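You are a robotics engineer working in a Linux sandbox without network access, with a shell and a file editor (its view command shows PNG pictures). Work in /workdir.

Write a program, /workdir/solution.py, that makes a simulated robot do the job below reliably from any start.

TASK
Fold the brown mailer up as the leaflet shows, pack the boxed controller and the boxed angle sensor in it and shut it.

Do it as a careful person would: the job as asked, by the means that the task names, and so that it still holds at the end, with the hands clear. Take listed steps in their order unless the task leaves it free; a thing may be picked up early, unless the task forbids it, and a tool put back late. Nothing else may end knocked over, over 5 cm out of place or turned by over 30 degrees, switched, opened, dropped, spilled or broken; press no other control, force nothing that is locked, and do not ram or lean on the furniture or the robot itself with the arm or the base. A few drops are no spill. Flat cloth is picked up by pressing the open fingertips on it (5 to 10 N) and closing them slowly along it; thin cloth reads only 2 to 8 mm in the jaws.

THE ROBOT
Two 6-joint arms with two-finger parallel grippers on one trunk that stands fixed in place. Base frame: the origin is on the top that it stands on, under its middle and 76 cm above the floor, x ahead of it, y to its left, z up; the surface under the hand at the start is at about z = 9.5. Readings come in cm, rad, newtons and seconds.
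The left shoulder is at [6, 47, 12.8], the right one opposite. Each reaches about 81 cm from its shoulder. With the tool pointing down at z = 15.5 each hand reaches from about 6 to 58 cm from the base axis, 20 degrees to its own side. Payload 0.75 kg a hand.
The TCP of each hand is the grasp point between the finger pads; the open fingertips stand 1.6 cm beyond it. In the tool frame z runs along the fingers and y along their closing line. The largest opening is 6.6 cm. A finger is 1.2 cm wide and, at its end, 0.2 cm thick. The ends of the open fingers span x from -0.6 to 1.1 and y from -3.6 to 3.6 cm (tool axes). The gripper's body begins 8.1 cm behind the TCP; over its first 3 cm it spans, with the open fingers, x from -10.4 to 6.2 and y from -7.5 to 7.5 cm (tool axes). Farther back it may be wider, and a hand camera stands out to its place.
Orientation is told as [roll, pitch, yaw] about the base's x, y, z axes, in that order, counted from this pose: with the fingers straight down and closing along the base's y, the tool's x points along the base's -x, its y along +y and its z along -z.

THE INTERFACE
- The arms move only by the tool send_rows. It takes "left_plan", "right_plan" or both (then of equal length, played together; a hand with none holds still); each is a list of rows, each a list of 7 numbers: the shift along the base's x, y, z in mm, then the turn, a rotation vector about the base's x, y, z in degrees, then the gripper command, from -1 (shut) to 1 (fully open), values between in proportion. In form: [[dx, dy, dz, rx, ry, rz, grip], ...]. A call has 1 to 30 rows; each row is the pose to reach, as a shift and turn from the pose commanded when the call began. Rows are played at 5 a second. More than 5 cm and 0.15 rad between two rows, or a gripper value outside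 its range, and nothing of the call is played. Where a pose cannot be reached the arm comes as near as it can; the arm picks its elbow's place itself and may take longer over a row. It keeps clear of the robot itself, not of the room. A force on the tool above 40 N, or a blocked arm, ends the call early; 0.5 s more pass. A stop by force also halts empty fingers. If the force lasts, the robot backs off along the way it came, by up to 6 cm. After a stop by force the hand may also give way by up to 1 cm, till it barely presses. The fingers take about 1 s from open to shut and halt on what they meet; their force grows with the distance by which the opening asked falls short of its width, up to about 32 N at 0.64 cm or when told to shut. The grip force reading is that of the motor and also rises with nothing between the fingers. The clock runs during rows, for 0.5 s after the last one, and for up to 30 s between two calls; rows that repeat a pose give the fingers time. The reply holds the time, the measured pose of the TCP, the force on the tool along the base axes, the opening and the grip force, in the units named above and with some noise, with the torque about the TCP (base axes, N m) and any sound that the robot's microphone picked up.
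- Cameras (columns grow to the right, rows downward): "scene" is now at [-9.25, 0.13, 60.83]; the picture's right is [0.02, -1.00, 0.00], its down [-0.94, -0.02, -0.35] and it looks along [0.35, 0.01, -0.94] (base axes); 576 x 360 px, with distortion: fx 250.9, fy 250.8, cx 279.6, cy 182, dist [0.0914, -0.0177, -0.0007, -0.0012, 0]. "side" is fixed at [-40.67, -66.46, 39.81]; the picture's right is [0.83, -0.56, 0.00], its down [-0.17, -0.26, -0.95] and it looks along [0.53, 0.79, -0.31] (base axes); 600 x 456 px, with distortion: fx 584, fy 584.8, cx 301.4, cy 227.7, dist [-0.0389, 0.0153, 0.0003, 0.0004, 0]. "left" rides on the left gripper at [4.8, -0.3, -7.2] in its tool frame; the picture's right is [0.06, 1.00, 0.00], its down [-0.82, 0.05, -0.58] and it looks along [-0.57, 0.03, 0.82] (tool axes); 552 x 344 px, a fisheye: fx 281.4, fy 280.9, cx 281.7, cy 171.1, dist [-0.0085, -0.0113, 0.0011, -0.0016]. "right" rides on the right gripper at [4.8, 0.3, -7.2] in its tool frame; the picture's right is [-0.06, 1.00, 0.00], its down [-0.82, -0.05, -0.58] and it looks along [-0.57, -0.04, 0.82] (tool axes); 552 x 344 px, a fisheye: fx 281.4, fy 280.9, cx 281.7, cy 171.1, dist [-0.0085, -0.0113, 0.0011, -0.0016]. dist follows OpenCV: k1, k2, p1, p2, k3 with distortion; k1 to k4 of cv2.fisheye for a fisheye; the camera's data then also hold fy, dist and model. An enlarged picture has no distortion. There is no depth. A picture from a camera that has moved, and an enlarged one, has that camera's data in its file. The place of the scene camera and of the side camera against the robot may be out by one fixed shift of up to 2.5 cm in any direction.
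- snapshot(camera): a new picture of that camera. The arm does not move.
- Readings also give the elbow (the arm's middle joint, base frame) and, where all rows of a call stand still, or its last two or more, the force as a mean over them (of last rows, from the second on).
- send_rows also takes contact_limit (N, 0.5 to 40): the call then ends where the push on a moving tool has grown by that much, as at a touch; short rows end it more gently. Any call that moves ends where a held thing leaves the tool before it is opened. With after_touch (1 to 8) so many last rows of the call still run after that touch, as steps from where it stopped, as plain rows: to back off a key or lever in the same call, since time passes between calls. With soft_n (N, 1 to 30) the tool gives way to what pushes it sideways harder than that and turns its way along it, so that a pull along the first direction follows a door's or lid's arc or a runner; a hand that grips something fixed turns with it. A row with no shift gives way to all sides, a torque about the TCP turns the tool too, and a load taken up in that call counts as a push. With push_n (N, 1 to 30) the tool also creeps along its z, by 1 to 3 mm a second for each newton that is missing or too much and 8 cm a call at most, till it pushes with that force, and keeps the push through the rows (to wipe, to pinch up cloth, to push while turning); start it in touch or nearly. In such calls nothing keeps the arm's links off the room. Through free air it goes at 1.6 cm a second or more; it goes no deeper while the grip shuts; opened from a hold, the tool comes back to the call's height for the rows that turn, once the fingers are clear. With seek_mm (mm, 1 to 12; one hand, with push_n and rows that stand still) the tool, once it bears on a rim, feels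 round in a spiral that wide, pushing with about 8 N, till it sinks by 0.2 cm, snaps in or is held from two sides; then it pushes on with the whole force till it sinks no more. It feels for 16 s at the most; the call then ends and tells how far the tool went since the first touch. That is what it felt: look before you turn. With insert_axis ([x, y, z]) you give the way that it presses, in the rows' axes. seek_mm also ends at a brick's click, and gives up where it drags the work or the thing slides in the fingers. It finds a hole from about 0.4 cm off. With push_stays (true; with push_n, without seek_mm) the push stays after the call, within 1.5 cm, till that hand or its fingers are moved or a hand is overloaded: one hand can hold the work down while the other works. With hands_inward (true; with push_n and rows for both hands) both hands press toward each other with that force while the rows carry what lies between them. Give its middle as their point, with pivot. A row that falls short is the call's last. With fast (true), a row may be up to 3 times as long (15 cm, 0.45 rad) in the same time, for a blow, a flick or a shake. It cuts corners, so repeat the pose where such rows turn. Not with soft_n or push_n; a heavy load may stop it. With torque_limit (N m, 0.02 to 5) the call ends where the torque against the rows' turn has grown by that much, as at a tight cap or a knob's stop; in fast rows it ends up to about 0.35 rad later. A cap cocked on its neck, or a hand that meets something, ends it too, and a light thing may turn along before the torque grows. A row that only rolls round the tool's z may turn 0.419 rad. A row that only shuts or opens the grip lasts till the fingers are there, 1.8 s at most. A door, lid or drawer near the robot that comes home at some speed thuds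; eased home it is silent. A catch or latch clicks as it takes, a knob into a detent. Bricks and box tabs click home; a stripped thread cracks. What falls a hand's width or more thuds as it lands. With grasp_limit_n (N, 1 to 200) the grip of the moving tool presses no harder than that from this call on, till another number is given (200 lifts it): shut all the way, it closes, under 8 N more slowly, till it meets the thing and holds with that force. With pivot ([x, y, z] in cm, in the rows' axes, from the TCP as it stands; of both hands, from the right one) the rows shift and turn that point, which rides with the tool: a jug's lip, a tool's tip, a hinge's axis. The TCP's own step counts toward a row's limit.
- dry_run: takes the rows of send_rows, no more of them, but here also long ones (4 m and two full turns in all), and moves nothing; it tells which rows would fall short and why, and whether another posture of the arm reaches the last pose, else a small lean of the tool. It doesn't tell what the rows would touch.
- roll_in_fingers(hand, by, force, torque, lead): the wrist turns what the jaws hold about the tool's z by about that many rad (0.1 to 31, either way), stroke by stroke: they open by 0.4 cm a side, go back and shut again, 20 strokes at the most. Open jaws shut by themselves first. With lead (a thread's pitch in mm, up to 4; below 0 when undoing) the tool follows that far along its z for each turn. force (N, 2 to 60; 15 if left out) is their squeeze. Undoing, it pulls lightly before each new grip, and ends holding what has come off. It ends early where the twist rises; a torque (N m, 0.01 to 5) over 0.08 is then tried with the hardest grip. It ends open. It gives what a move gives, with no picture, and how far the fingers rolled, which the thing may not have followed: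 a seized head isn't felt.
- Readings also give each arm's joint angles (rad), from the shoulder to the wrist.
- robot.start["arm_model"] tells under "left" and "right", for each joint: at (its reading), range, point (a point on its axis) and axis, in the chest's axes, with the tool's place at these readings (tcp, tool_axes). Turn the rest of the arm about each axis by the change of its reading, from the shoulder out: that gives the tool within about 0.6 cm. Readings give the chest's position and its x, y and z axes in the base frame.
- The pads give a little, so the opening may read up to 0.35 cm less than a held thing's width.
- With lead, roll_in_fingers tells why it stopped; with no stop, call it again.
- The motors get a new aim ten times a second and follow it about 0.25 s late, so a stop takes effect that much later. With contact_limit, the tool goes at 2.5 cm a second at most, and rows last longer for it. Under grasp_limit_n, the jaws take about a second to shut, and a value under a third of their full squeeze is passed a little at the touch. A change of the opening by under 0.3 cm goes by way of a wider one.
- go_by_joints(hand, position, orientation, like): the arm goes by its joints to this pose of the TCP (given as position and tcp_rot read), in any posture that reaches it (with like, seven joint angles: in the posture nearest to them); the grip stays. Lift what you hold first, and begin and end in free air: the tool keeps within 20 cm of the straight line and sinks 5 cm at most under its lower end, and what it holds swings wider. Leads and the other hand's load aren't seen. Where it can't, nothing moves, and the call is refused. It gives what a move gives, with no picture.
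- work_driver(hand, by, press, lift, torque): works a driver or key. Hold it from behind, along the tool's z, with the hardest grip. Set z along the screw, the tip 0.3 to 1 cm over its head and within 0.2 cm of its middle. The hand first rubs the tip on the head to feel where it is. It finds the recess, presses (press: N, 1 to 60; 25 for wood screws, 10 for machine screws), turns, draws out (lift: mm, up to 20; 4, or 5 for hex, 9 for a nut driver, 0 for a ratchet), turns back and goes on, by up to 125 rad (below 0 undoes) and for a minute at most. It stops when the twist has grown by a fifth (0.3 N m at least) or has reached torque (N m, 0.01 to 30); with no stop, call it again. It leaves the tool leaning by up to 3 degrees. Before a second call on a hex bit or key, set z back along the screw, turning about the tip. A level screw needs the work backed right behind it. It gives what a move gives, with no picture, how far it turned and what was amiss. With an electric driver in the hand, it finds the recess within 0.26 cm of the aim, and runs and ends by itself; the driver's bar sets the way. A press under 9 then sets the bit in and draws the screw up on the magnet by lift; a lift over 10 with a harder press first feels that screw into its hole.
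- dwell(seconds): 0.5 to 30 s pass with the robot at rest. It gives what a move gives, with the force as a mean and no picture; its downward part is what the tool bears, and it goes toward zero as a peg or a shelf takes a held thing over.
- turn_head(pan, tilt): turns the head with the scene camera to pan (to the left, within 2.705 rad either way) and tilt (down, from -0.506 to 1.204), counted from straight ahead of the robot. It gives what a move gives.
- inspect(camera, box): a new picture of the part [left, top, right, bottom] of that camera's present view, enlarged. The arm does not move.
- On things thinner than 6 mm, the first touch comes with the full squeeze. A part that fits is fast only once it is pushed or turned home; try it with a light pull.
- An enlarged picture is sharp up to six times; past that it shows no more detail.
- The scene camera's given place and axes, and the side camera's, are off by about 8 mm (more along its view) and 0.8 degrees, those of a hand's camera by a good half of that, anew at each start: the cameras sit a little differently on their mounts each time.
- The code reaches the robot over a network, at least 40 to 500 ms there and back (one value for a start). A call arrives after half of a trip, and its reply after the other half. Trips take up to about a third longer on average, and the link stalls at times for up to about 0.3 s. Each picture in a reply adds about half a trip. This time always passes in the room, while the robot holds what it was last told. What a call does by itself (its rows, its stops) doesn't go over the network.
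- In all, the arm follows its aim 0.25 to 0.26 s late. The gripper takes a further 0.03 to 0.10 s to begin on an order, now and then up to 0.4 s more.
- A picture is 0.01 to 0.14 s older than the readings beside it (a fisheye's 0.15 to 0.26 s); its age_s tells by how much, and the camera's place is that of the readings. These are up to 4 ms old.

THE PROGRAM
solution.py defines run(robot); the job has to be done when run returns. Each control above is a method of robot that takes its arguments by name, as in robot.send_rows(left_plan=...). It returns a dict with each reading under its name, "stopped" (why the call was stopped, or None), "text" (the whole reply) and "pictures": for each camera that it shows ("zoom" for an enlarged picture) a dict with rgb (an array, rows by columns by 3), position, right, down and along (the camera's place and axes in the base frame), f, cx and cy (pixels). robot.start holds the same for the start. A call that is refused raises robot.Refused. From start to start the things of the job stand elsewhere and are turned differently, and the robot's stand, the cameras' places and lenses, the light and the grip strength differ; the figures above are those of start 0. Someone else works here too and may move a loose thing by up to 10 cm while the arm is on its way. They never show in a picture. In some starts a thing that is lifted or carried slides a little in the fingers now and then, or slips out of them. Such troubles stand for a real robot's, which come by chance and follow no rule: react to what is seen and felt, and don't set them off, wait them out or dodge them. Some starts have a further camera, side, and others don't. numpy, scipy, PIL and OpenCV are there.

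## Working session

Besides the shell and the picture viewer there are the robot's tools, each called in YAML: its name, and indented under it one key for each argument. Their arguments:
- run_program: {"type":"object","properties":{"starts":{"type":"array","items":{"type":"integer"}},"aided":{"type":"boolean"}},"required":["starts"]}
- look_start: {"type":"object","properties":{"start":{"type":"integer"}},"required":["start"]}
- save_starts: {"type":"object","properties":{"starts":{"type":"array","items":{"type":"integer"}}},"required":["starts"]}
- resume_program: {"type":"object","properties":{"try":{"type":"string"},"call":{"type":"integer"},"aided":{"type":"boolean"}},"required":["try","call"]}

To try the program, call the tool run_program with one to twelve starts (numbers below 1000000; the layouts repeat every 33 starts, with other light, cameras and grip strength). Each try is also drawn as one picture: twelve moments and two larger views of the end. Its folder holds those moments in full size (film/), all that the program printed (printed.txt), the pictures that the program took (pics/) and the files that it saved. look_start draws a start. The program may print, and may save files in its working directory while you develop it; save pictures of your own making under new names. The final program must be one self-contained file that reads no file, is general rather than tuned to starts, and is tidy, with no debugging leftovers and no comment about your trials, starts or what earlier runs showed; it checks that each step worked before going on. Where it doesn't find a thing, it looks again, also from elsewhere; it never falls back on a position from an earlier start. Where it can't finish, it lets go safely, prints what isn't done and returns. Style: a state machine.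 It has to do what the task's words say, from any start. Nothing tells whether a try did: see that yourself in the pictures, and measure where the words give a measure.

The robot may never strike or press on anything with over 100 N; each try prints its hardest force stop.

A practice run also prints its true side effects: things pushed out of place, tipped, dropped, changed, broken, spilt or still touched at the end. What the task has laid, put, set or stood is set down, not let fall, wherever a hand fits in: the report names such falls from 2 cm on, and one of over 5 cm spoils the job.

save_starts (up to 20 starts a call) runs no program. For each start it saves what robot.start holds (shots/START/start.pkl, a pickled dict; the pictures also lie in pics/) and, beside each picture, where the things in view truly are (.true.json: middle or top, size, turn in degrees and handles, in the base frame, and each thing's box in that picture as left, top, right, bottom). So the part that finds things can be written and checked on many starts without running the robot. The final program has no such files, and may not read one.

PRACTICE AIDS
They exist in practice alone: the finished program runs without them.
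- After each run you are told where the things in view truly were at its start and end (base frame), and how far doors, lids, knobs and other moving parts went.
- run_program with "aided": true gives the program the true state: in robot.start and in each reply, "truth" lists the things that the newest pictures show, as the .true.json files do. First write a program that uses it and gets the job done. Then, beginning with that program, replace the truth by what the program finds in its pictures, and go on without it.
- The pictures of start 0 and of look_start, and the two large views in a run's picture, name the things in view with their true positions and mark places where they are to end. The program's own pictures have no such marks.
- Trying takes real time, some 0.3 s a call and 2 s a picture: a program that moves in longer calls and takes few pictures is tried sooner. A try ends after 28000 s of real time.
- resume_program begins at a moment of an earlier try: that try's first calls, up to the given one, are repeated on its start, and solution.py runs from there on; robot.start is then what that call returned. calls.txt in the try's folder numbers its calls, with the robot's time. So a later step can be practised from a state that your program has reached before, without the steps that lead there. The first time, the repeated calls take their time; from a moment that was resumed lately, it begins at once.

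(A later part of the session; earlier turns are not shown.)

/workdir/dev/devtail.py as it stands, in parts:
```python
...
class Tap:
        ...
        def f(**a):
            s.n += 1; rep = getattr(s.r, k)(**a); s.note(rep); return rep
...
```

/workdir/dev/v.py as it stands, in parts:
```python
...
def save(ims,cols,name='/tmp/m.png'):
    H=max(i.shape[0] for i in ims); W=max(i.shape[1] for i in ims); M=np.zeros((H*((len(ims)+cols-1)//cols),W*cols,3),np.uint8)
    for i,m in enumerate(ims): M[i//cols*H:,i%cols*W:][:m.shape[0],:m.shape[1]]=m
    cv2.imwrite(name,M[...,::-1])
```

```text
truly, parts that move: red motor switch turns from -12 (shut) to 12 (open) degrees: 12 at the start, 12 to 12 on the way, 12 at the end; brown mailer right inner wall turns from 90 (shut) to 0 (open) degrees: -0 at the start, -0 to -0 on the way, 0 at the end; brown mailer right wall top turns from 90 (shut) to 0 (open) degrees: -0 at the start, -0 to -0 on the way, 0 at the end; brown mailer right outer wall turns from 90 (shut) to 0 (open) degrees: -0 at the start, -0.1 to 0.5 on the way, 0 at the end; brown mailer right back ear turns from 90 (shut) to 0 (open) degrees: 0 at the start, -52.1 to 0.2 on the way, -27.5 at the end; yellow pointer turns from 0 (shut) to 140 (open) degrees: 97 at the start, 97 to 97 on the way, 97 at the end; brown mailer lid turns from 90 (shut) to 0 (open) degrees: -0 at the start, -0.3 to 9.5 on the way, -0.3 at the end; brown mailer back wall turns from 90 (shut) to 0 (open) degrees: -0 at the start, -0 to 158.4 on the way, 80.9 at the end
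fold_back: the move was stopped: stopped in row 3 (right hand): the force on the tool passed its limit at 40 N (the readings are from after the stop); the commanded pose is now the measured one
recover: the move was stopped: stopped in row 6 (right hand): the force on the tool passed its limit at 41 N (the readings are from after the stop); the commanded pose is now the measured one
recover: the move was stopped: stopped in row 5 (right hand): the force on the tool passed its limit at 40 N (the readings are from after the stop); the commanded pose is now the measured one
recover: the move was stopped: stopped in row 5 (right hand): the force on the tool passed its limit at 40 N (the readings are from after the stop); the commanded pose is now the measured one
hold_for_side: the right hand has not got the front wall
turn_to_side: an arm fell short of its aim
turn_to_side: an arm fell short of its aim
recover: an arm fell short of its aim
recover: the left hand cannot reach [ 9.3 10.1 16.2]
recover: the left hand cannot reach [ 9.3 10.1 16.2]
Not done: fold the side walls, pack both boxed parts, fold the wings and the tuck flap, shut the lid
```

```bash
cd /workdir && python3 dev/sum.py 68
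```

```text
068_start0 688 #347 END done cpu 1005 minshare 0.29 err 4.7 d d FW64/65 BW91/89 e e e BW87/87 sq0.75 clk e e e e e e e
    roll_side: 290 #131 TEXT ['stopped in row 13 (left hand): the held thing left the tool; the commanded pose is now the measured one'
    raise_side: 420 #198 FAILED raise_side the mailer is not to be made out in the pictures
    raise_side: 484 #231 FAILED raise_side the right outer wall stays at 6 degrees
    raise_side: 543 #264 FAILED raise_side the right outer wall stays at 5 degrees
    raise_side: 600 #297 FAILED raise_side the right outer wall stays at 5 degrees
    raise_side: 662 #332 FAILED raise_side the right outer wall stays at 5 degrees
    recover: 681 #339 FAILED recover row 1 steps farther than a row can; nothing moved
    ...8
068_start10 655 #338 END done cpu 892 minshare 0.09 err 2.2 d d d FW70/70 BW92/91 e e e BW87/88 sq0.75 clk e e e sq0.72 clk
    roll_side: 306 #142 TEXT ['stopped in row 13 (left hand): the held thing left the tool; the commanded pose is now the measured one'
    roll_side: 452 #214 TEXT ['stopped in row 13 (left hand): the held thing left the tool; the commanded pose is now the measured one'
    pick: 509 #244 TEXT ["right hand out of reach, approached as far as the arm can: row 6 (row 6: the arm would meet the robot's 
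    pick: 509 #244 FAILED pick an arm fell short of its aim
    pick: 535 #260 TEXT ["right hand out of reach, approached as far as the arm can: row 6 (row 6: the arm would meet the robot's 
    pick: 536 #261 TEXT ["right hand out of reach, approached as far as the arm can: row 1 (row 1: the arm would meet the robot's 
    pick: 536 #261 FAILED pick the fingers came down on the boxed controller
    ...19
068_start11 848 #375 END done cpu 1157 minshare 0.32 err 5.1 d d FW65/65 BW93/92 e e e BW86/86 sq0.73 clk e e e e sq0.74 clk c(1.1,0.1,90) room c(3.0,0.5,93) c(3.1,0.5,93) a(-3.0,0.4,90) TF45/44 s s L92/91BW88/91
    roll_side: 319 #132 TEXT ['stopped in row 13 (left hand): the held thing left the tool; the commanded pose is now the measured one'
    roll_side: 511 #216 TEXT ['stopped in row 13 (left hand): the held thing left the tool; the commanded pose is now the measured one'
068_start12 209 #101 END done cpu 279 minshare 0.91 err 0.7 d d FW67/66 BW137/136
    fold_back: 168 #70 FAILED fold_back  row 2 (right hand):  at 40 N 
    recover: 180 #76 FAILED recover  row 6 (right hand):  at 40 N 
    recover: 186 #81 FAILED recover  row 5 (right hand):  at 42 N 
    recover: 192 #86 FAILED recover  row 5 (right hand):  at 40 N 
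    recover: 198 #91 FAILED recover  row 4 (right hand):  at 40 N 
    recover: 203 #96 FAILED recover  row 4 (right hand):  at 40 N 
068_start13 792 #413 END done cpu 1221 minshare 0.38 err 5.7 d d FW69/70 BW138/136 FW54/55 e e e e BW86/87 sq0.7 clk e e e e e e e e
    fold_back: 158 #71 FAILED fold_back  row 3 (right hand):  at 40 N 
    recover: 169 #77 FAILED recover  row 6 (right hand):  at 40 N 
    recover: 174 #82 FAILED recover  row 5 (right hand):  at 40 N 
    recover: 180 #87 FAILED recover  row 5 (right hand):  at 41 N 
    roll_side: 328 #160 TEXT ['stopped in row 13 (left hand): the held thing left the tool; the commanded pose is now the measured one'
    raise_side: 458 #227 FAILED raise_side the mailer is not to be made out in the pictures
    raise_side: 521 #262 FAILED raise_side the right outer wall stays at 1 degrees
    ...11
068_start14 733 #344 END done cpu 1042 minshare 0.65 err 0.4 d d FW65/66 BW91/90 e e e BW87/87 sq0.78 clk e e e e e e e e
    roll_side: 306 #131 TEXT ['stopped in row 13 (left hand): the held thing left the tool; the commanded pose is now the measured one'
    raise_side: 436 #194 FAILED raise_side the right outer wall stays at 22 degrees
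    raise_side: 518 #233 FAILED raise_side the right outer wall stays at 4 degrees
    raise_side: 581 #266 FAILED raise_side the right outer wall stays at 3 degrees
    raise_side: 645 #299 FAILED raise_side the right outer wall stays at 3 degrees
    raise_side: 712 #332 FAILED raise_side the right outer wall stays at 3 degrees
    recover: 727 #339 FAILED recover row 1 steps farther than a row can; nothing moved
    ...8
068_start15 296 #161 END done cpu 428 minshare 0.25 err 3.7 d d FW59/59 BW138/136 FW50/51
    fold_back: 157 #73 FAILED fold_back  row 3 (right hand):  at 40 N 
    recover: 168 #79 FAILED recover  row 6 (right hand):  at 41 N 
    recover: 173 #84 FAILED recover  row 5 (right hand):  at 40 N 
    recover: 178 #89 FAILED recover  row 5 (right hand):  at 40 N 
    hold_for_side: 231 #122 FAILED hold_for_side the right hand has not got the front wall
    turn_to_side: 263 #140 TEXT ["left hand out of reach, approached as far as the arm can: row 9 (row 9: the arm would meet the robot's b
    turn_to_side: 263 #140 FAILED turn_to_side an arm fell short of its aim
    ...15
068_start4 768 #390 END done cpu 1133 minshare 0.07 err 3.0 d d d FW69/69 BW92/92 e e e BW86/88 sq0.74 clk e e e sq0.73 clk c(1.1,0.1,-90) room c(2.6,0.3,-92) c(3.0,0.5,-88) a(-3.0,0.6,-89) TF46/44 s L85/83BW88/91 s L90/91BW87/91
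    press_lid: 732 #366 FAILED press_lid the lid does not stay shut
068_start5 727 #372 END done cpu 1096 minshare 0.76 err 0.4 d d d FW67/67 BW91/89 e e e BW86/87 sq0.79 clk e e e sq0.75 clk c(1.1,0.7,-89) room c(2.6,0.8,-88) c(3.1,0.8,-90) a(-2.8,0.4,-90) TF46/44 s s L92/91BW88/91
    roll_side: 294 #144 TEXT ['stopped in row 13 (left hand): the held thing left the tool; the commanded pose is now the measured one'
    roll_side: 431 #214 TEXT ['stopped in row 13 (left hand): the held thing left the tool; the commanded pose is now the measured one'
068_start7 760 #394 END done cpu 1121 minshare 0.38 err 2.4 d d d FW65/66 BW91/90 e e e BW86/87 sq0.75 clk e e e e e e e e e
    roll_side: 288 #141 TEXT ['stopped in row 13 (left hand): the held thing left the tool; the commanded pose is now the measured one'
    raise_side: 429 #210 FAILED raise_side the mailer is not to be made out in the pictures
    raise_side: 490 #245 FAILED raise_side the right outer wall stays at 4 degrees
    raise_side: 555 #278 FAILED raise_side the right outer wall stays at 4 degrees
    raise_side: 616 #313 FAILED raise_side the right outer wall stays at 5 degrees
    raise_side: 677 #348 FAILED raise_side the right outer wall stays at 2 degrees
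    raise_side: 736 #383 FAILED raise_side the right outer wall stays at 1 degrees
068_start8 473 #244 END done cpu 719 minshare 0.35 err 4.6 d d d FW70/70 BW90/90 e e e BW87/87 sq0.71 clk e e e
    roll_side: 297 #140 TEXT ['stopped in row 13 (left hand): the held thing left the tool; the commanded pose is now the measured one'
    roll_side: 442 #213 FAILED roll_side row 1 steps farther than a row can; nothing moved
    recover: 451 #219 TEXT ['right hand out of reach, approached as far as the arm can: row 4 (row 4: the arm is stretched; short by 
    recover: 451 #219 FAILED recover an arm fell short of its aim
    recover: 455 #224 TEXT ['right hand out of reach, approached as far as the arm can: row 1 (row 1: the arm is stretched; short by 
    recover: 455 #224 FAILED recover an arm fell short of its aim
    recover: 460 #229 TEXT ['right hand out of reach, approached as far as the arm can: row 1 (row 1: joint 2 at its end (1 is at the
    ...13
068_start9 464 #227 END done cpu 700 minshare 0.70 err 0.8 d d FW61/62 BW92/91 e e e BW87/87 sq0.72 clk e e e
    raise_side: 418 #192 FAILED raise_side the right outer wall stays at 20 degrees
    recover: 438 #199 FAILED recover row 1 steps farther than a row can; nothing moved
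    recover: 443 #204 TEXT ['right hand out of reach, approached as far as the arm can: row 4 (row 4: the arm is stretched; short by 
    recover: 445 #207 FAILED recover row 1 steps farther than a row can; nothing moved
    recover: 446 #208 TEXT ['the right forearm leant on something, up to 7 N']
    recover: 447 #209 TEXT ['the right forearm leant on something, up to 7 N']
    recover: 448 #210 TEXT ['the right forearm leant on something, up to 7 N']
    ...14
```

```bash
cd /workdir && for s in 0 14 5; do echo == $s; awk '/STATE check_side/{f=1} f' runs/068_start$s/log.txt | grep -v "STATE" | sed -n 2,14p | sed -E 's/ (LFE|LBE|LOW|LWT|LIW) [0-9\/]+//g; s/rot \[[^]]*\]//' | cut -c1-170; done
```

```text
== 0
318 #149   look 221 0.97 at [ 9.05 17.03  0.1 ] yaw -12.5 err [ 0.05 -0.37  0.  ] 0.5 tilt 0 FW 87/89 BW 85 RBE -18
329 #152   hold l tip [ 1.29 17.86  3.31] err [ 0.12  0.1  -0.04]  F [ 1.1 -0.8  5.2] w 0.8
349 #159   look 258 0.96 at [10.58 10.34  0.1 ] yaw 152.9 err [ 0.08 -0.36  0.  ] -0.1 tilt 0 FW 88/89 BW 86 RBE -18
353 #162   look 259 0.96 at [10.54 10.36  0.1 ] yaw 152.9 err [ 0.04 -0.34  0.  ] -0.1 tilt 0 FW 88/89 BW 86/86 RBE -18
359 #165   hold r tip [18.26  8.12  2.05] err [-0.26 -0.41 -1.3 ]  F [2.4 6.4 2.1] w 0.71
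362 #167   bear r tip [17.94  7.76  2.13] err [-0.13  0.01  1.17]  F [3.4 9.7 4.3] w 0.71
362 #168   look 224 0.94 at [10.22 10.26  0.1 ] yaw 151.7 err [ 0.02 -0.34 -0.3 ] -0.3 tilt 1 FW 88/89 BW 86/86 RBE -18/-18
376 #173   ear l tip [ 7.49 15.74  1.49] err [ 0.04 -0.07 -0.32]  F [-2.1 -3.6 -1.9] w 0.0
379 #176   look 205 0.79 at [10.36 10.15  0.1 ] yaw 151.6 err [ 0.06 -0.35 -0.4 ] 0.6 tilt 1 FW 87/89 BW 86 RFE 82/82 RBE -17/-18
379 #178   look 69 0.29 at [ 5.56 12.79  0.1 ] yaw 150.6 err [-4.74  2.29 -0.4 ] -0.4 tilt 1 FW 87/89 BW 82 RFE 82/82 RBE -18/-18
393 #181   ear l tip [4.4  9.   1.63] err [ 0.23 -0.16 -0.18]  F [1.2 4.1 0.8] w 0.0
396 #184   look 199 0.75 at [10.46 10.15  0.1 ] yaw 152.1 err [ 0.16 -0.35 -0.5 ] 0.1 tilt 2 FW 88/89 BW 84 RFE 82/64 RBE 82/85 ROW 5/-2
396 #186   look 134 0.53 at [ 8.61 11.17  0.1 ] yaw 151.8 err [-1.69  0.67 -0.5 ] -0.2 tilt 2 FW 88/89 BW 88 RFE 82/64 RBE 82/85
== 14
335 #149   look 218 0.96 at [ 9.23 17.11  0.1 ] yaw -12.3 err [-0.27 -0.09  0.  ] 0.7 tilt 0 FW 87/88 BW 84 RBE -20
342 #152   hold l tip [ 1.48 17.95  3.38] err [0.14 0.15 0.03]  F [0.8 0.9 9.4] w 0.7
362 #159   look 260 0.96 at [10.48 10.17  0.1 ] yaw 152.7 err [-0.22 -0.13  0.  ] 0.7 tilt 0 FW 87/88 BW 86 RBE -20
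367 #162   look 261 0.96 at [10.48 10.16  0.1 ] yaw 152.7 err [-0.22 -0.14  0.  ] 0.7 tilt 0 FW 87/88 BW 86/85 RBE -19
377 #165   hold r tip [18.06  8.04  3.13] err [-0.37 -0.27 -0.22]  F [-1.7 -5.2 -0.6] w 0.78
380 #167   bear r tip [17.6   7.96  2.84] err [-0.35  0.06  0.82]  F [ 2.6 10.6  3. ] w 0.77
380 #168   look 233 0.97 at [ 9.87 10.36  0.1 ] yaw 152.1 err [-0.23 -0.14 -0.1 ] 0.1 tilt 0 FW 87/88 BW 85/85 RBE -19/-20
395 #173   ear l tip [ 6.36 16.47  1.23] err [-0.7   0.58 -0.57]  F [-13.6   6.   -3.8] w 0.05
398 #176   look 227 0.91 at [9.66 9.96 0.11] yaw 153.3 err [-0.24 -0.14 -0.19] 0.3 tilt 1 FW 87/88 BW 85 RFE 82/19 RBE -19/-20
410 #179   ear l tip [3.56 8.92 1.8 ] err [ 0.06  0.14 -0.01]  F [0.2 4.8 1.3] w 0.05
413 #182   look 217 0.85 at [ 9.87 10.13  0.1 ] yaw 152.3 err [-0.23 -0.07 -0.3 ] 0.3 tilt 1 FW 87/88 BW 85 RFE 82/20 RBE 82/88 ROW 4/0
433 #189   up l tip [ 6.53 11.25 13.25] err [-0.06 -0.14  0.07]  F [-0.8  0.4  2.2] w 6.6
433 #189   up r tip [17.69  7.94  2.83] err [-0.26  0.03  0.81]  F [-0.6 -1.1  5.8] w 0.69
== 5
321 #162   look 221 0.96 at [ 9.  17.1  0.1] yaw -11.7 err [ 0.  -0.2  0. ] 0.3 tilt 0 FW 87 BW 83 RBE -23
326 #165   hold l tip [ 1.01 17.82  3.2 ] err [-0.1   0.09 -0.15]  F [0.3 2.1 5.8] w 0.67
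347 #172   look 258 0.93 at [10.65 10.18  0.1 ] yaw 152.9 err [ 0.05 -0.22  0.  ] -0.1 tilt 0 FW 87 BW 85 RBE -22
350 #175   look 258 0.93 at [10.65 10.18  0.1 ] yaw 152.9 err [ 0.05 -0.22  0.  ] -0.1 tilt 0 FW 87/87 BW 85/84 RBE -22
356 #178   hold r tip [18.26  7.96  2.75] err [-0.34 -0.39 -0.6 ]  F [-1.4 -6.8  0.3] w 0.73
358 #180   bear r tip [17.8   7.77  2.59] err [-0.17 -0.02  0.94]  F [1.4 9.8 3.9] w 0.73
358 #181   look 231 0.94 at [10.08 10.14  0.1 ] yaw 152.7 err [-0.02 -0.16 -0.2 ] -0.3 tilt 1 FW 86/87 BW 85/84 RBE -22
372 #186   ear l tip [ 7.17 15.55  1.7 ] err [-0.05 -0.09 -0.1 ]  F [-3.6 -3.4 -2. ] w 0.0
375 #189   look 247 0.89 at [10.04 10.06  0.1 ] yaw 152.4 err [-0.06 -0.14 -0.2 ] 0.4 tilt 1 FW 86/87 BW 84 RFE 82/80 RBE -22/-22
386 #192   ear l tip [4.02 8.71 1.8 ] err [ 0.15 -0.27 -0.01]  F [1.5 3.5 0.7] w 0.0
389 #195   look 219 0.80 at [10.21 10.06  0.1 ] yaw 152.5 err [ 0.11 -0.14 -0.3 ] 0.5 tilt 2 FW 87/87 BW 84 RFE 82/69 RBE 82/85 ROW 4/0
406 #202   up l tip [ 6.63 11.14 13.4 ] err [-0.3  -0.16  0.22]  F [-1.9  0.9  1.7] w 6.6
406 #202   up r tip [17.92  7.81  2.59] err [-0.06  0.02  0.94]  F [-1.  -5.1  3.8] w 0.73
```

```bash
cd /workdir && for r in 062_start1 062_start2 068_start{0,4,5,7,8,9,10,11,13,14}; do echo -n "$r: "; grep -E "hold r|bear r" runs/$r/log.txt | sed -n 3,4p | sed -E 's/^[0-9]+ #[0-9]+ +//; s/ w [0-9.]+//; s/tip \[[^]]*\]//' | tr '\n' ' '; echo; done; grep -A3 "#182" runs/068_start14/log.txt | tail -2 | cut -c1-100 >/dev/null; sed -n '/#189/,/#194 FAIL/p' runs/068_start14/log.txt | sed -E 's/ (LFE|LBE|LOW|LWT|LIW) [0-9\/]+//g' | cut -c1-170
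```

```text
062_start1: hold r  err [-0.08 -0.03 -0.28] rot [-0.16  0.16 -0.2 ] F [-0.4 -2.2  3.7] bear r  err [0.02 0.38 1.08] rot [ 1.23 -0.06 -0.13] F [ 2.1 10.1  5.7] 
062_start2: hold r  err [-0.12  0.02 -0.5 ] rot [-0.16 -0.03 -0.02] F [0.8 3.1 5. ] bear r  err [0.11 0.29 1.12] rot [ 1.49 -0.44 -0.05] F [3.6 9.1 5.8] 
068_start0: hold r  err [-0.26 -0.41 -1.3 ] rot [-1.31  1.33 -0.07] F [2.4 6.4 2.1] bear r  err [-0.13  0.01  1.17] rot [ 0.89  0.9  -0.07] F [3.4 9.7 4.3] 
068_start4: hold r  err [-0.27 -0.09 -0.31] rot [-0.43 -0.07  0.19] F [-0.2 -0.8  4.5] bear r  err [-0.07  0.53  1.08] rot [ 1.   -0.47 -0.04] F [2.8 8.9 5.9] 
068_start5: hold r  err [-0.34 -0.39 -0.6 ] rot [-0.91  1.09  0.16] F [-1.4 -6.8  0.3] bear r  err [-0.17 -0.02  0.94] rot [0.96 0.92 0.19] F [1.4 9.8 3.9] 
068_start7: hold r  err [-0.26 -0.22 -0.21] rot [-0.39  0.92  0.33] F [-0.8 -7.1  1.5] bear r  err [-0.16  0.01  1.02] rot [1.05 0.77 0.05] F [3.3 9.7 4.8] 
068_start8: hold r  err [-0.57 -0.46 -0.73] rot [-0.9   1.34  0.23] F [-1.4 -4.5  0. ] bear r  err [-0.4  -0.02  1.04] rot [1.13 0.82 0.26] F [1.1 9.3 4.5] 
068_start9: hold r  err [-0.3   0.04 -0.38] rot [-0.07  0.11  0.21] F [0.8 4.  4.5] bear r  err [0.04 0.27 0.82] rot [ 0.7  -0.2  -0.33] F [3.4 9.7 4.3] 
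068_start10: hold r  err [-0.53 -0.09 -0.13] rot [-0.39  1.08  0.19] F [-0.7 -0.1  6. ] bear r  err [-0.25  0.26  1.09] rot [1.25 0.88 0.42] F [ 2.  10.9  4.6] 
068_start11: hold r  err [-0.37 -0.2  -0.32] rot [-0.41  1.06  0.27] F [-1.  -1.3  3.4] bear r  err [-0.22 -0.03  1.11] rot [0.96 0.72 0.11] F [2.3 9.8 6.5] 
068_start13: hold r  err [-0.26 -0.53 -1.46] rot [-1.54  1.    0.2 ] F [-0.5  1.2 -1.2] bear r  err [-0.21 -0.12  0.79] rot [0.8  0.62 0.55] F [ 1.   1.4 -1.1] 
068_start14: hold r  err [-0.37 -0.27 -0.22] rot [-0.73  1.11 -0.  ] F [-1.7 -5.2 -0.6] bear r  err [-0.35  0.06  0.82] rot [0.58 0.94 0.14] F [ 2.6 10.6  3. ] 
433 #189   up l tip [ 6.53 11.25 13.25] err [-0.06 -0.14  0.07] rot [-0.26  0.79  0.11] F [-0.8  0.4  2.2] w 6.6
433 #189   up r tip [17.69  7.94  2.83] err [-0.26  0.03  0.81] rot [0.7  0.63 0.04] F [-0.6 -1.1  5.8] w 0.69
436 #192   look 247 0.66 at [ 9.88 10.28  0.1 ] yaw 152.4 err [-0.22 -0.12 -0.2 ] 0.4 tilt 1 FW 86/88 BW 85/85 RFE 82 RBE 82 ROW 22 RWT 0/33
436 #194   look 247 0.65 at [ 9.88 10.27  0.1 ] yaw 152.5 err [-0.22 -0.13 -0.2 ] 0.5 tilt 1 FW 86/88 BW 85/85 RFE 82 RBE 82 ROW 22 RWT 0/33
436 #194 FAILED raise_side the right outer wall stays at 22 degrees
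```

```bash
cd /workdir && sed -n '/STATE fold_back/,$p' runs/068_start12/log.txt | grep -v "TEXT .'stopped" | cut -c1-160 | head -14; sed -n 62,76p runs/068_start12/calls.txt | tr '\n' ';'; ls runs/068_start12/film; cat > dev/film.py <<'E'
import sys,glob
from PIL import Image
fs=sorted(glob.glob('/workdir/runs/%s/film/*'%sys.argv[1])); fs=[fs[int(i)] for i in sys.argv[2:]]
w=min(560,1200//len(fs)); ims=[Image.open(f) for f in fs]; h=int(w*ims[0].size[1]/ims[0].size[0])
im=Image.new('RGB',(len(fs)*w,h))
for i,x in enumerate(ims): im.paste(x.resize((w,h)),(w*i,0))
im.save('/tmp/m.png'); print([f.split('/')[-1] for f in fs])
E
python3 dev/film.py 068_start12 8 9
```

```text
124 #51 STATE fold_back
134 #56   look 367 0.95 at [10.52 22.53  0.1 ] yaw 90.3 err [ 0.52 -0.07 -0.  ] -0.7 tilt 0 FW 67/66
139 #58   press r tip [9.1  6.19 0.23] err [0.01 0.17 0.83] rot [ 0.77  0.02 -0.36] F [ 1.4 -6.1 12.3] w 0.0
150 #62   look 228 0.97 at [10.88 22.76  0.1 ] yaw 89.0 err [ 0.48 -0.14  0.  ] -0.0 tilt 0 FW 66/66 BW 137/136 L 9/9
157 #64   crease l tip [10.46 19.74  3.29] err [-0.24 -0.02  0.64] rot [-0.68  0.15  0.03] F [-5.3  7.7 19.3] w 0.01
158 #65   crease l tip [10.69 19.74  2.93] err [ 0.03 -0.23  0.78] rot [-1.15 -0.26 -0.14] F [-2.2  4.2 20.5] w 0.01
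160 #66   crease l tip [10.87 19.73  2.62] err [ 0.24 -0.47  0.97] rot [-1.61 -0.56 -0.25] F [ 0.9  4.2 22.7] w 0.01
161 #67   crease l tip [11.06 19.73  2.12] err [ 0.47 -0.68  0.94] rot [-1.9  -0.8  -0.32] F [ 3.9 -1.  17.3] w 0.01
168 #70 FAILED fold_back the move was stopped: stopped in row 2 (right hand): the force on the tool passed its limit at 40 N (the readings are from after the st
168 #70 STATE recover
180 #76 FAILED recover the move was stopped: stopped in row 6 (right hand): the force on the tool passed its limit at 40 N (the readings are from after the stop
180 #76 STATE recover
186 #81 FAILED recover the move was stopped: stopped in row 5 (right hand): the force on the tool passed its limit at 42 N (the readings are from after the stop
186 #81 STATE recover
62 150.8 s inspect;63 155.1 s send_rows;64 157.1 s send_rows;65 158.5 s send_rows;66 159.9 s send_rows;67 161.3 s send_rows;68 166.0 s send_rows;69 167.2 s send_rows;70 168.3 s send_rows;71 170.5 s send_rows;72 172.1 s send_rows;73 173.1 s go_by_joints;74 174.1 s send_rows;75 178.1 s send_rows;76 180.0 s send_rows;00_0s.png
01_13s.png
02_30s.png
03_49s.png
04_60s.png
05_80s.png
06_103s.png
07_124s.png
08_139s.png
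09_166s.png
10_188s.png
11_209s.png
['08_139s.png', '09_166s.png']
```

View /tmp/m.png

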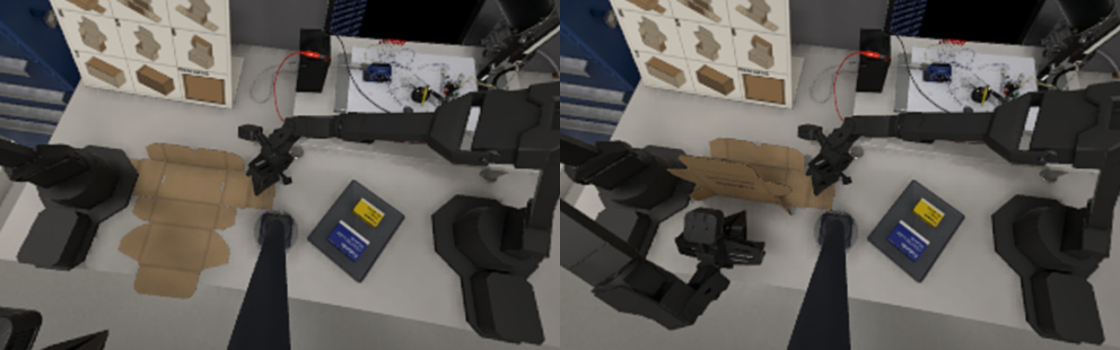

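```bash
cd /workdir && sed -n '/#20[0-9] STATE raise_side\|#19[0-9] STATE raise_side/,$p' runs/068_start8/log.txt | sed -E 's/ (LFE|LBE|LOW|LWT|LIW) [0-9\/]+//g' | cut -c1-200 | head -12; sed -n 205,216p runs/068_start8/calls.txt | tr '\n' ';'; echo; sed -n '/STATE pick/,$p' runs/068_start10/log.txt | cut -c1-230 | head -8;  sed -n '/STATE lean_lid/,$p' runs/068_start4/log.txt | grep -E "shut|look|PEEK e" | sed -E 's/ (LFE|LBE|LOW|LWT|LIW|RFE|RBE|ROW|RWT|RIW) [0-9\/]+//g' | cut -c1-170 | head -7
```

```text
397 #195 STATE raise_side
418 #202   up l tip [ 6.52 11.3  13.17] err [-0.17 -0.01 -0.01] rot [-0.24  0.68 -0.33] F [-1.2  0.1  2.1] w 6.62
418 #202   up r tip [17.59  7.77  2.51] err [-0.19  0.08  0.99] rot [1.12 0.64 0.26] F [-0.1 -3.7  4.1] w 0.73
421 #205   look 282 0.73 at [10.08 10.2   0.1 ] yaw 152.4 err [ 0.08  0.   -0.3 ] -0.6 tilt 2 FW 81/82 BW 86/84 RFE 82 RBE 82 ROW 48 RWT 0/6
421 #207   look 269 0.70 at [10.05 10.23  0.1 ] yaw 152.6 err [ 0.05  0.03 -0.3 ] -0.4 tilt 2 FW 81/82 BW 86/84 RFE 82 RBE 82 ROW 48 RWT 0/6
421 #207 STATE straighten_back
421 #207 STATE roll_side
442 #213 FAILED roll_side row 1 steps farther than a row can; nothing moved
442 #213 STATE recover
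451 #219 TEXT ['right hand out of reach, approached as far as the arm can: row 4 (row 4: the arm is stretched; short by 1.3 cm and 0.0 rad)']
451 #219 FAILED recover an arm fell short of its aim
451 #219 STATE recover
205 421.1 s inspect;206 424.9 s snapshot;207 426.0 s inspect;208 431.1 s send_rows;209 432.6 s send_rows;210 435.2 s send_rows;211 438.4 s send_rows;212 441.6 s send_rows;213 443.4 s send_rows;214 445.1 s send_rows;215 445.9 s go_by_joints;216 446.8 s send_rows;
497 #238 STATE pick
497 #239   parcel controller [ 12.64 -30.61   2.4 ] -172.0 0.63
497 #239   room [np.float64(3.89182356677855), np.float64(0.26264600151075257)]
506 #243   parcel controller [ 12.51 -30.95   2.4 ] -171.0 0.54
509 #244 TEXT ["right hand out of reach, approached as far as the arm can: row 6 (row 6: the arm would meet the robot's body; short by 1.9 cm and 0.0 rad)"]
509 #244 FAILED pick an arm fell short of its aim
509 #244 STATE recover
522 #254   look 217 0.99 at [12.69 12.14  0.1 ] yaw 19.9 err [ 0.09 -0.06  0.  ] 0.9 tilt 0 FW 85 BW 86 LFE 90 LBE 90 LOW 89 LWT 90 LIW 90 RFE 90 RBE 90 ROW 90 RWT 90/95 RIW 90
689 #343   look 195 0.99 at [13.43 13.5   0.1 ] yaw 165.9 err [-0.47  0.    0.  ] -0.1 tilt 0 FW 86/87 BW 87 TF 46/44 LLWi 95/93 RLWi 94/94
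707 #352   PEEK entered ([14.0, 13.9, 0.1], 166.0, 0) FW 87 BW 91 LLWi 93 RLWi 94 L 62 TF 124
713 #356   shut l tip [14.54 18.04  6.18] err [-0.02 -0.14  0.16] rot [-0.55 -0.04 -0.12] F [-0.4  0.   9.9] w 6.59
724 #364   look 257 0.73 at [13.8  15.03  0.09] yaw 165.2 err [-0.4   0.03 -0.01] 0.2 tilt 0 FW 84 BW 88/91 L 92/83 TF 90 LLWi 95/93 RLWi 94
724 #364   look 286 0.81 at [13.79 15.04  0.08] yaw 165.2 err [-0.41  0.04 -0.02] 0.2 tilt 0 FW 84 BW 88/91 L 85/83 TF 90 LLWi 95/93 RLWi 94
732 #366 FAILED press_lid the lid does not stay shut
739 #375   look 174 0.99 at [13.78 15.04  0.1 ] yaw 165.2 err [-0.42  0.04 -0.  ] 0.2 tilt 0 FW 84/84 BW 88 L 85/83 TF 90/95 LLWi 95/93 RLWi 94
```

```bash
cd /workdir && for s in 0 4 5 7 8 9 10 11 13 14 15; do echo -n "$s: "; awk '/STATE crease_front/{f=1} /STATE fold_ear/{exit} f&&/ look /{for(i=1;i<=NF;i++) if($i=="FW") printf "%s ", $(i+1)} f&&/STATE/{printf "|%s ", substr($4,1,6)}' runs/068_start$s/log.txt; echo; done; sed -n '/STATE hold_for_side/,/FAILED hold/p' runs/068_start15/log.txt | cut -c1-170 | head -5; grep -c "out of reach" runs/068_start{0,5,7,13,14}/log.txt | tr '\n' ' '
```

```text
0: |crease |turn_t 64/65 |fold_b 64/65 64/65 55 |turn_t 55/56 65 |hold_f 65/65 82/80 
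4: |crease |turn_t 69/69 |fold_b 69/69 69/69 52 |turn_t 52/53 69 |hold_f 69/69 82/80 
5: |crease |turn_t 67/67 67/67 |fold_b 67/67 67/67 67/67 55 |turn_t 55/56 67 |hold_f 67/67 82/80 
7: |crease |turn_t 65/66 |fold_b 65/66 65/66 51 |turn_t 51/52 78 68 |hold_f 68/68 82/79 
8: |crease |turn_t 70/70 |fold_b 70/70 70/70 57 |turn_t 57/58 70 |hold_f 70/70 82/80 
9: |crease |turn_t 61/62 |fold_b 61/62 61/62 50 |turn_t 49/51 66 |hold_f 66/66 82/80 
10: |crease |turn_t 70/70 |fold_b 70/70 70/70 53 |turn_t 53/54 78 |hold_f 71/70 82/79 
11: |crease |turn_t 65/65 |fold_b 65/65 65/65 52 |turn_t 52/53 66 |hold_f 66/66 82/79 
13: |crease |turn_t 69/70 |fold_b 69/70 70/69 |recove |recove |recove |recove 54/55 54/55 |turn_t |turn_t 54/55 70 |hold_f 70/70 82/80 
14: |crease |turn_t 65/66 |fold_b 65/66 65/65 53 |turn_t 53/54 66 |hold_f 66/66 82/79 
15: |crease |turn_t 59/59 |fold_b 59/59 59/59 |recove |recove |recove |recove 50/51 50/51 |turn_t |turn_t 50/51 59 78 |hold_f 78/59 78/59 |recove 80 74 73 78 44 |turn_t 44 44 |recove 44 |turn_t 44 |recove |recove |recove |give_u 
219 #114 STATE hold_for_side
224 #117   look 231 0.64 at [ 8.67 15.88  0.1 ] yaw -13.8 err [-0.33  0.08 -0.  ] 0.2 tilt 0 FW 78/59 BW 82/83 RBE -0/-28
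224 #119   look 233 0.65 at [ 8.67 15.87  0.1 ] yaw -13.8 err [-0.33  0.07 -0.  ] 0.2 tilt 0 FW 78/59 BW 82/83 RBE -0/-28
231 #122   hold r tip [12.99  8.82  3.49] err [-0.16 -0.15 -0.28] rot [-0.28  0.16  0.34] F [ 0.5 -0.7  2.4] w 0.01
231 #122 FAILED hold_for_side the right hand has not got the front wall
runs/068_start0/log.txt:1 runs/068_start5/log.txt:0 runs/068_start7/log.txt:0 runs/068_start13/log.txt:0 runs/068_start14/log.txt:1 
```

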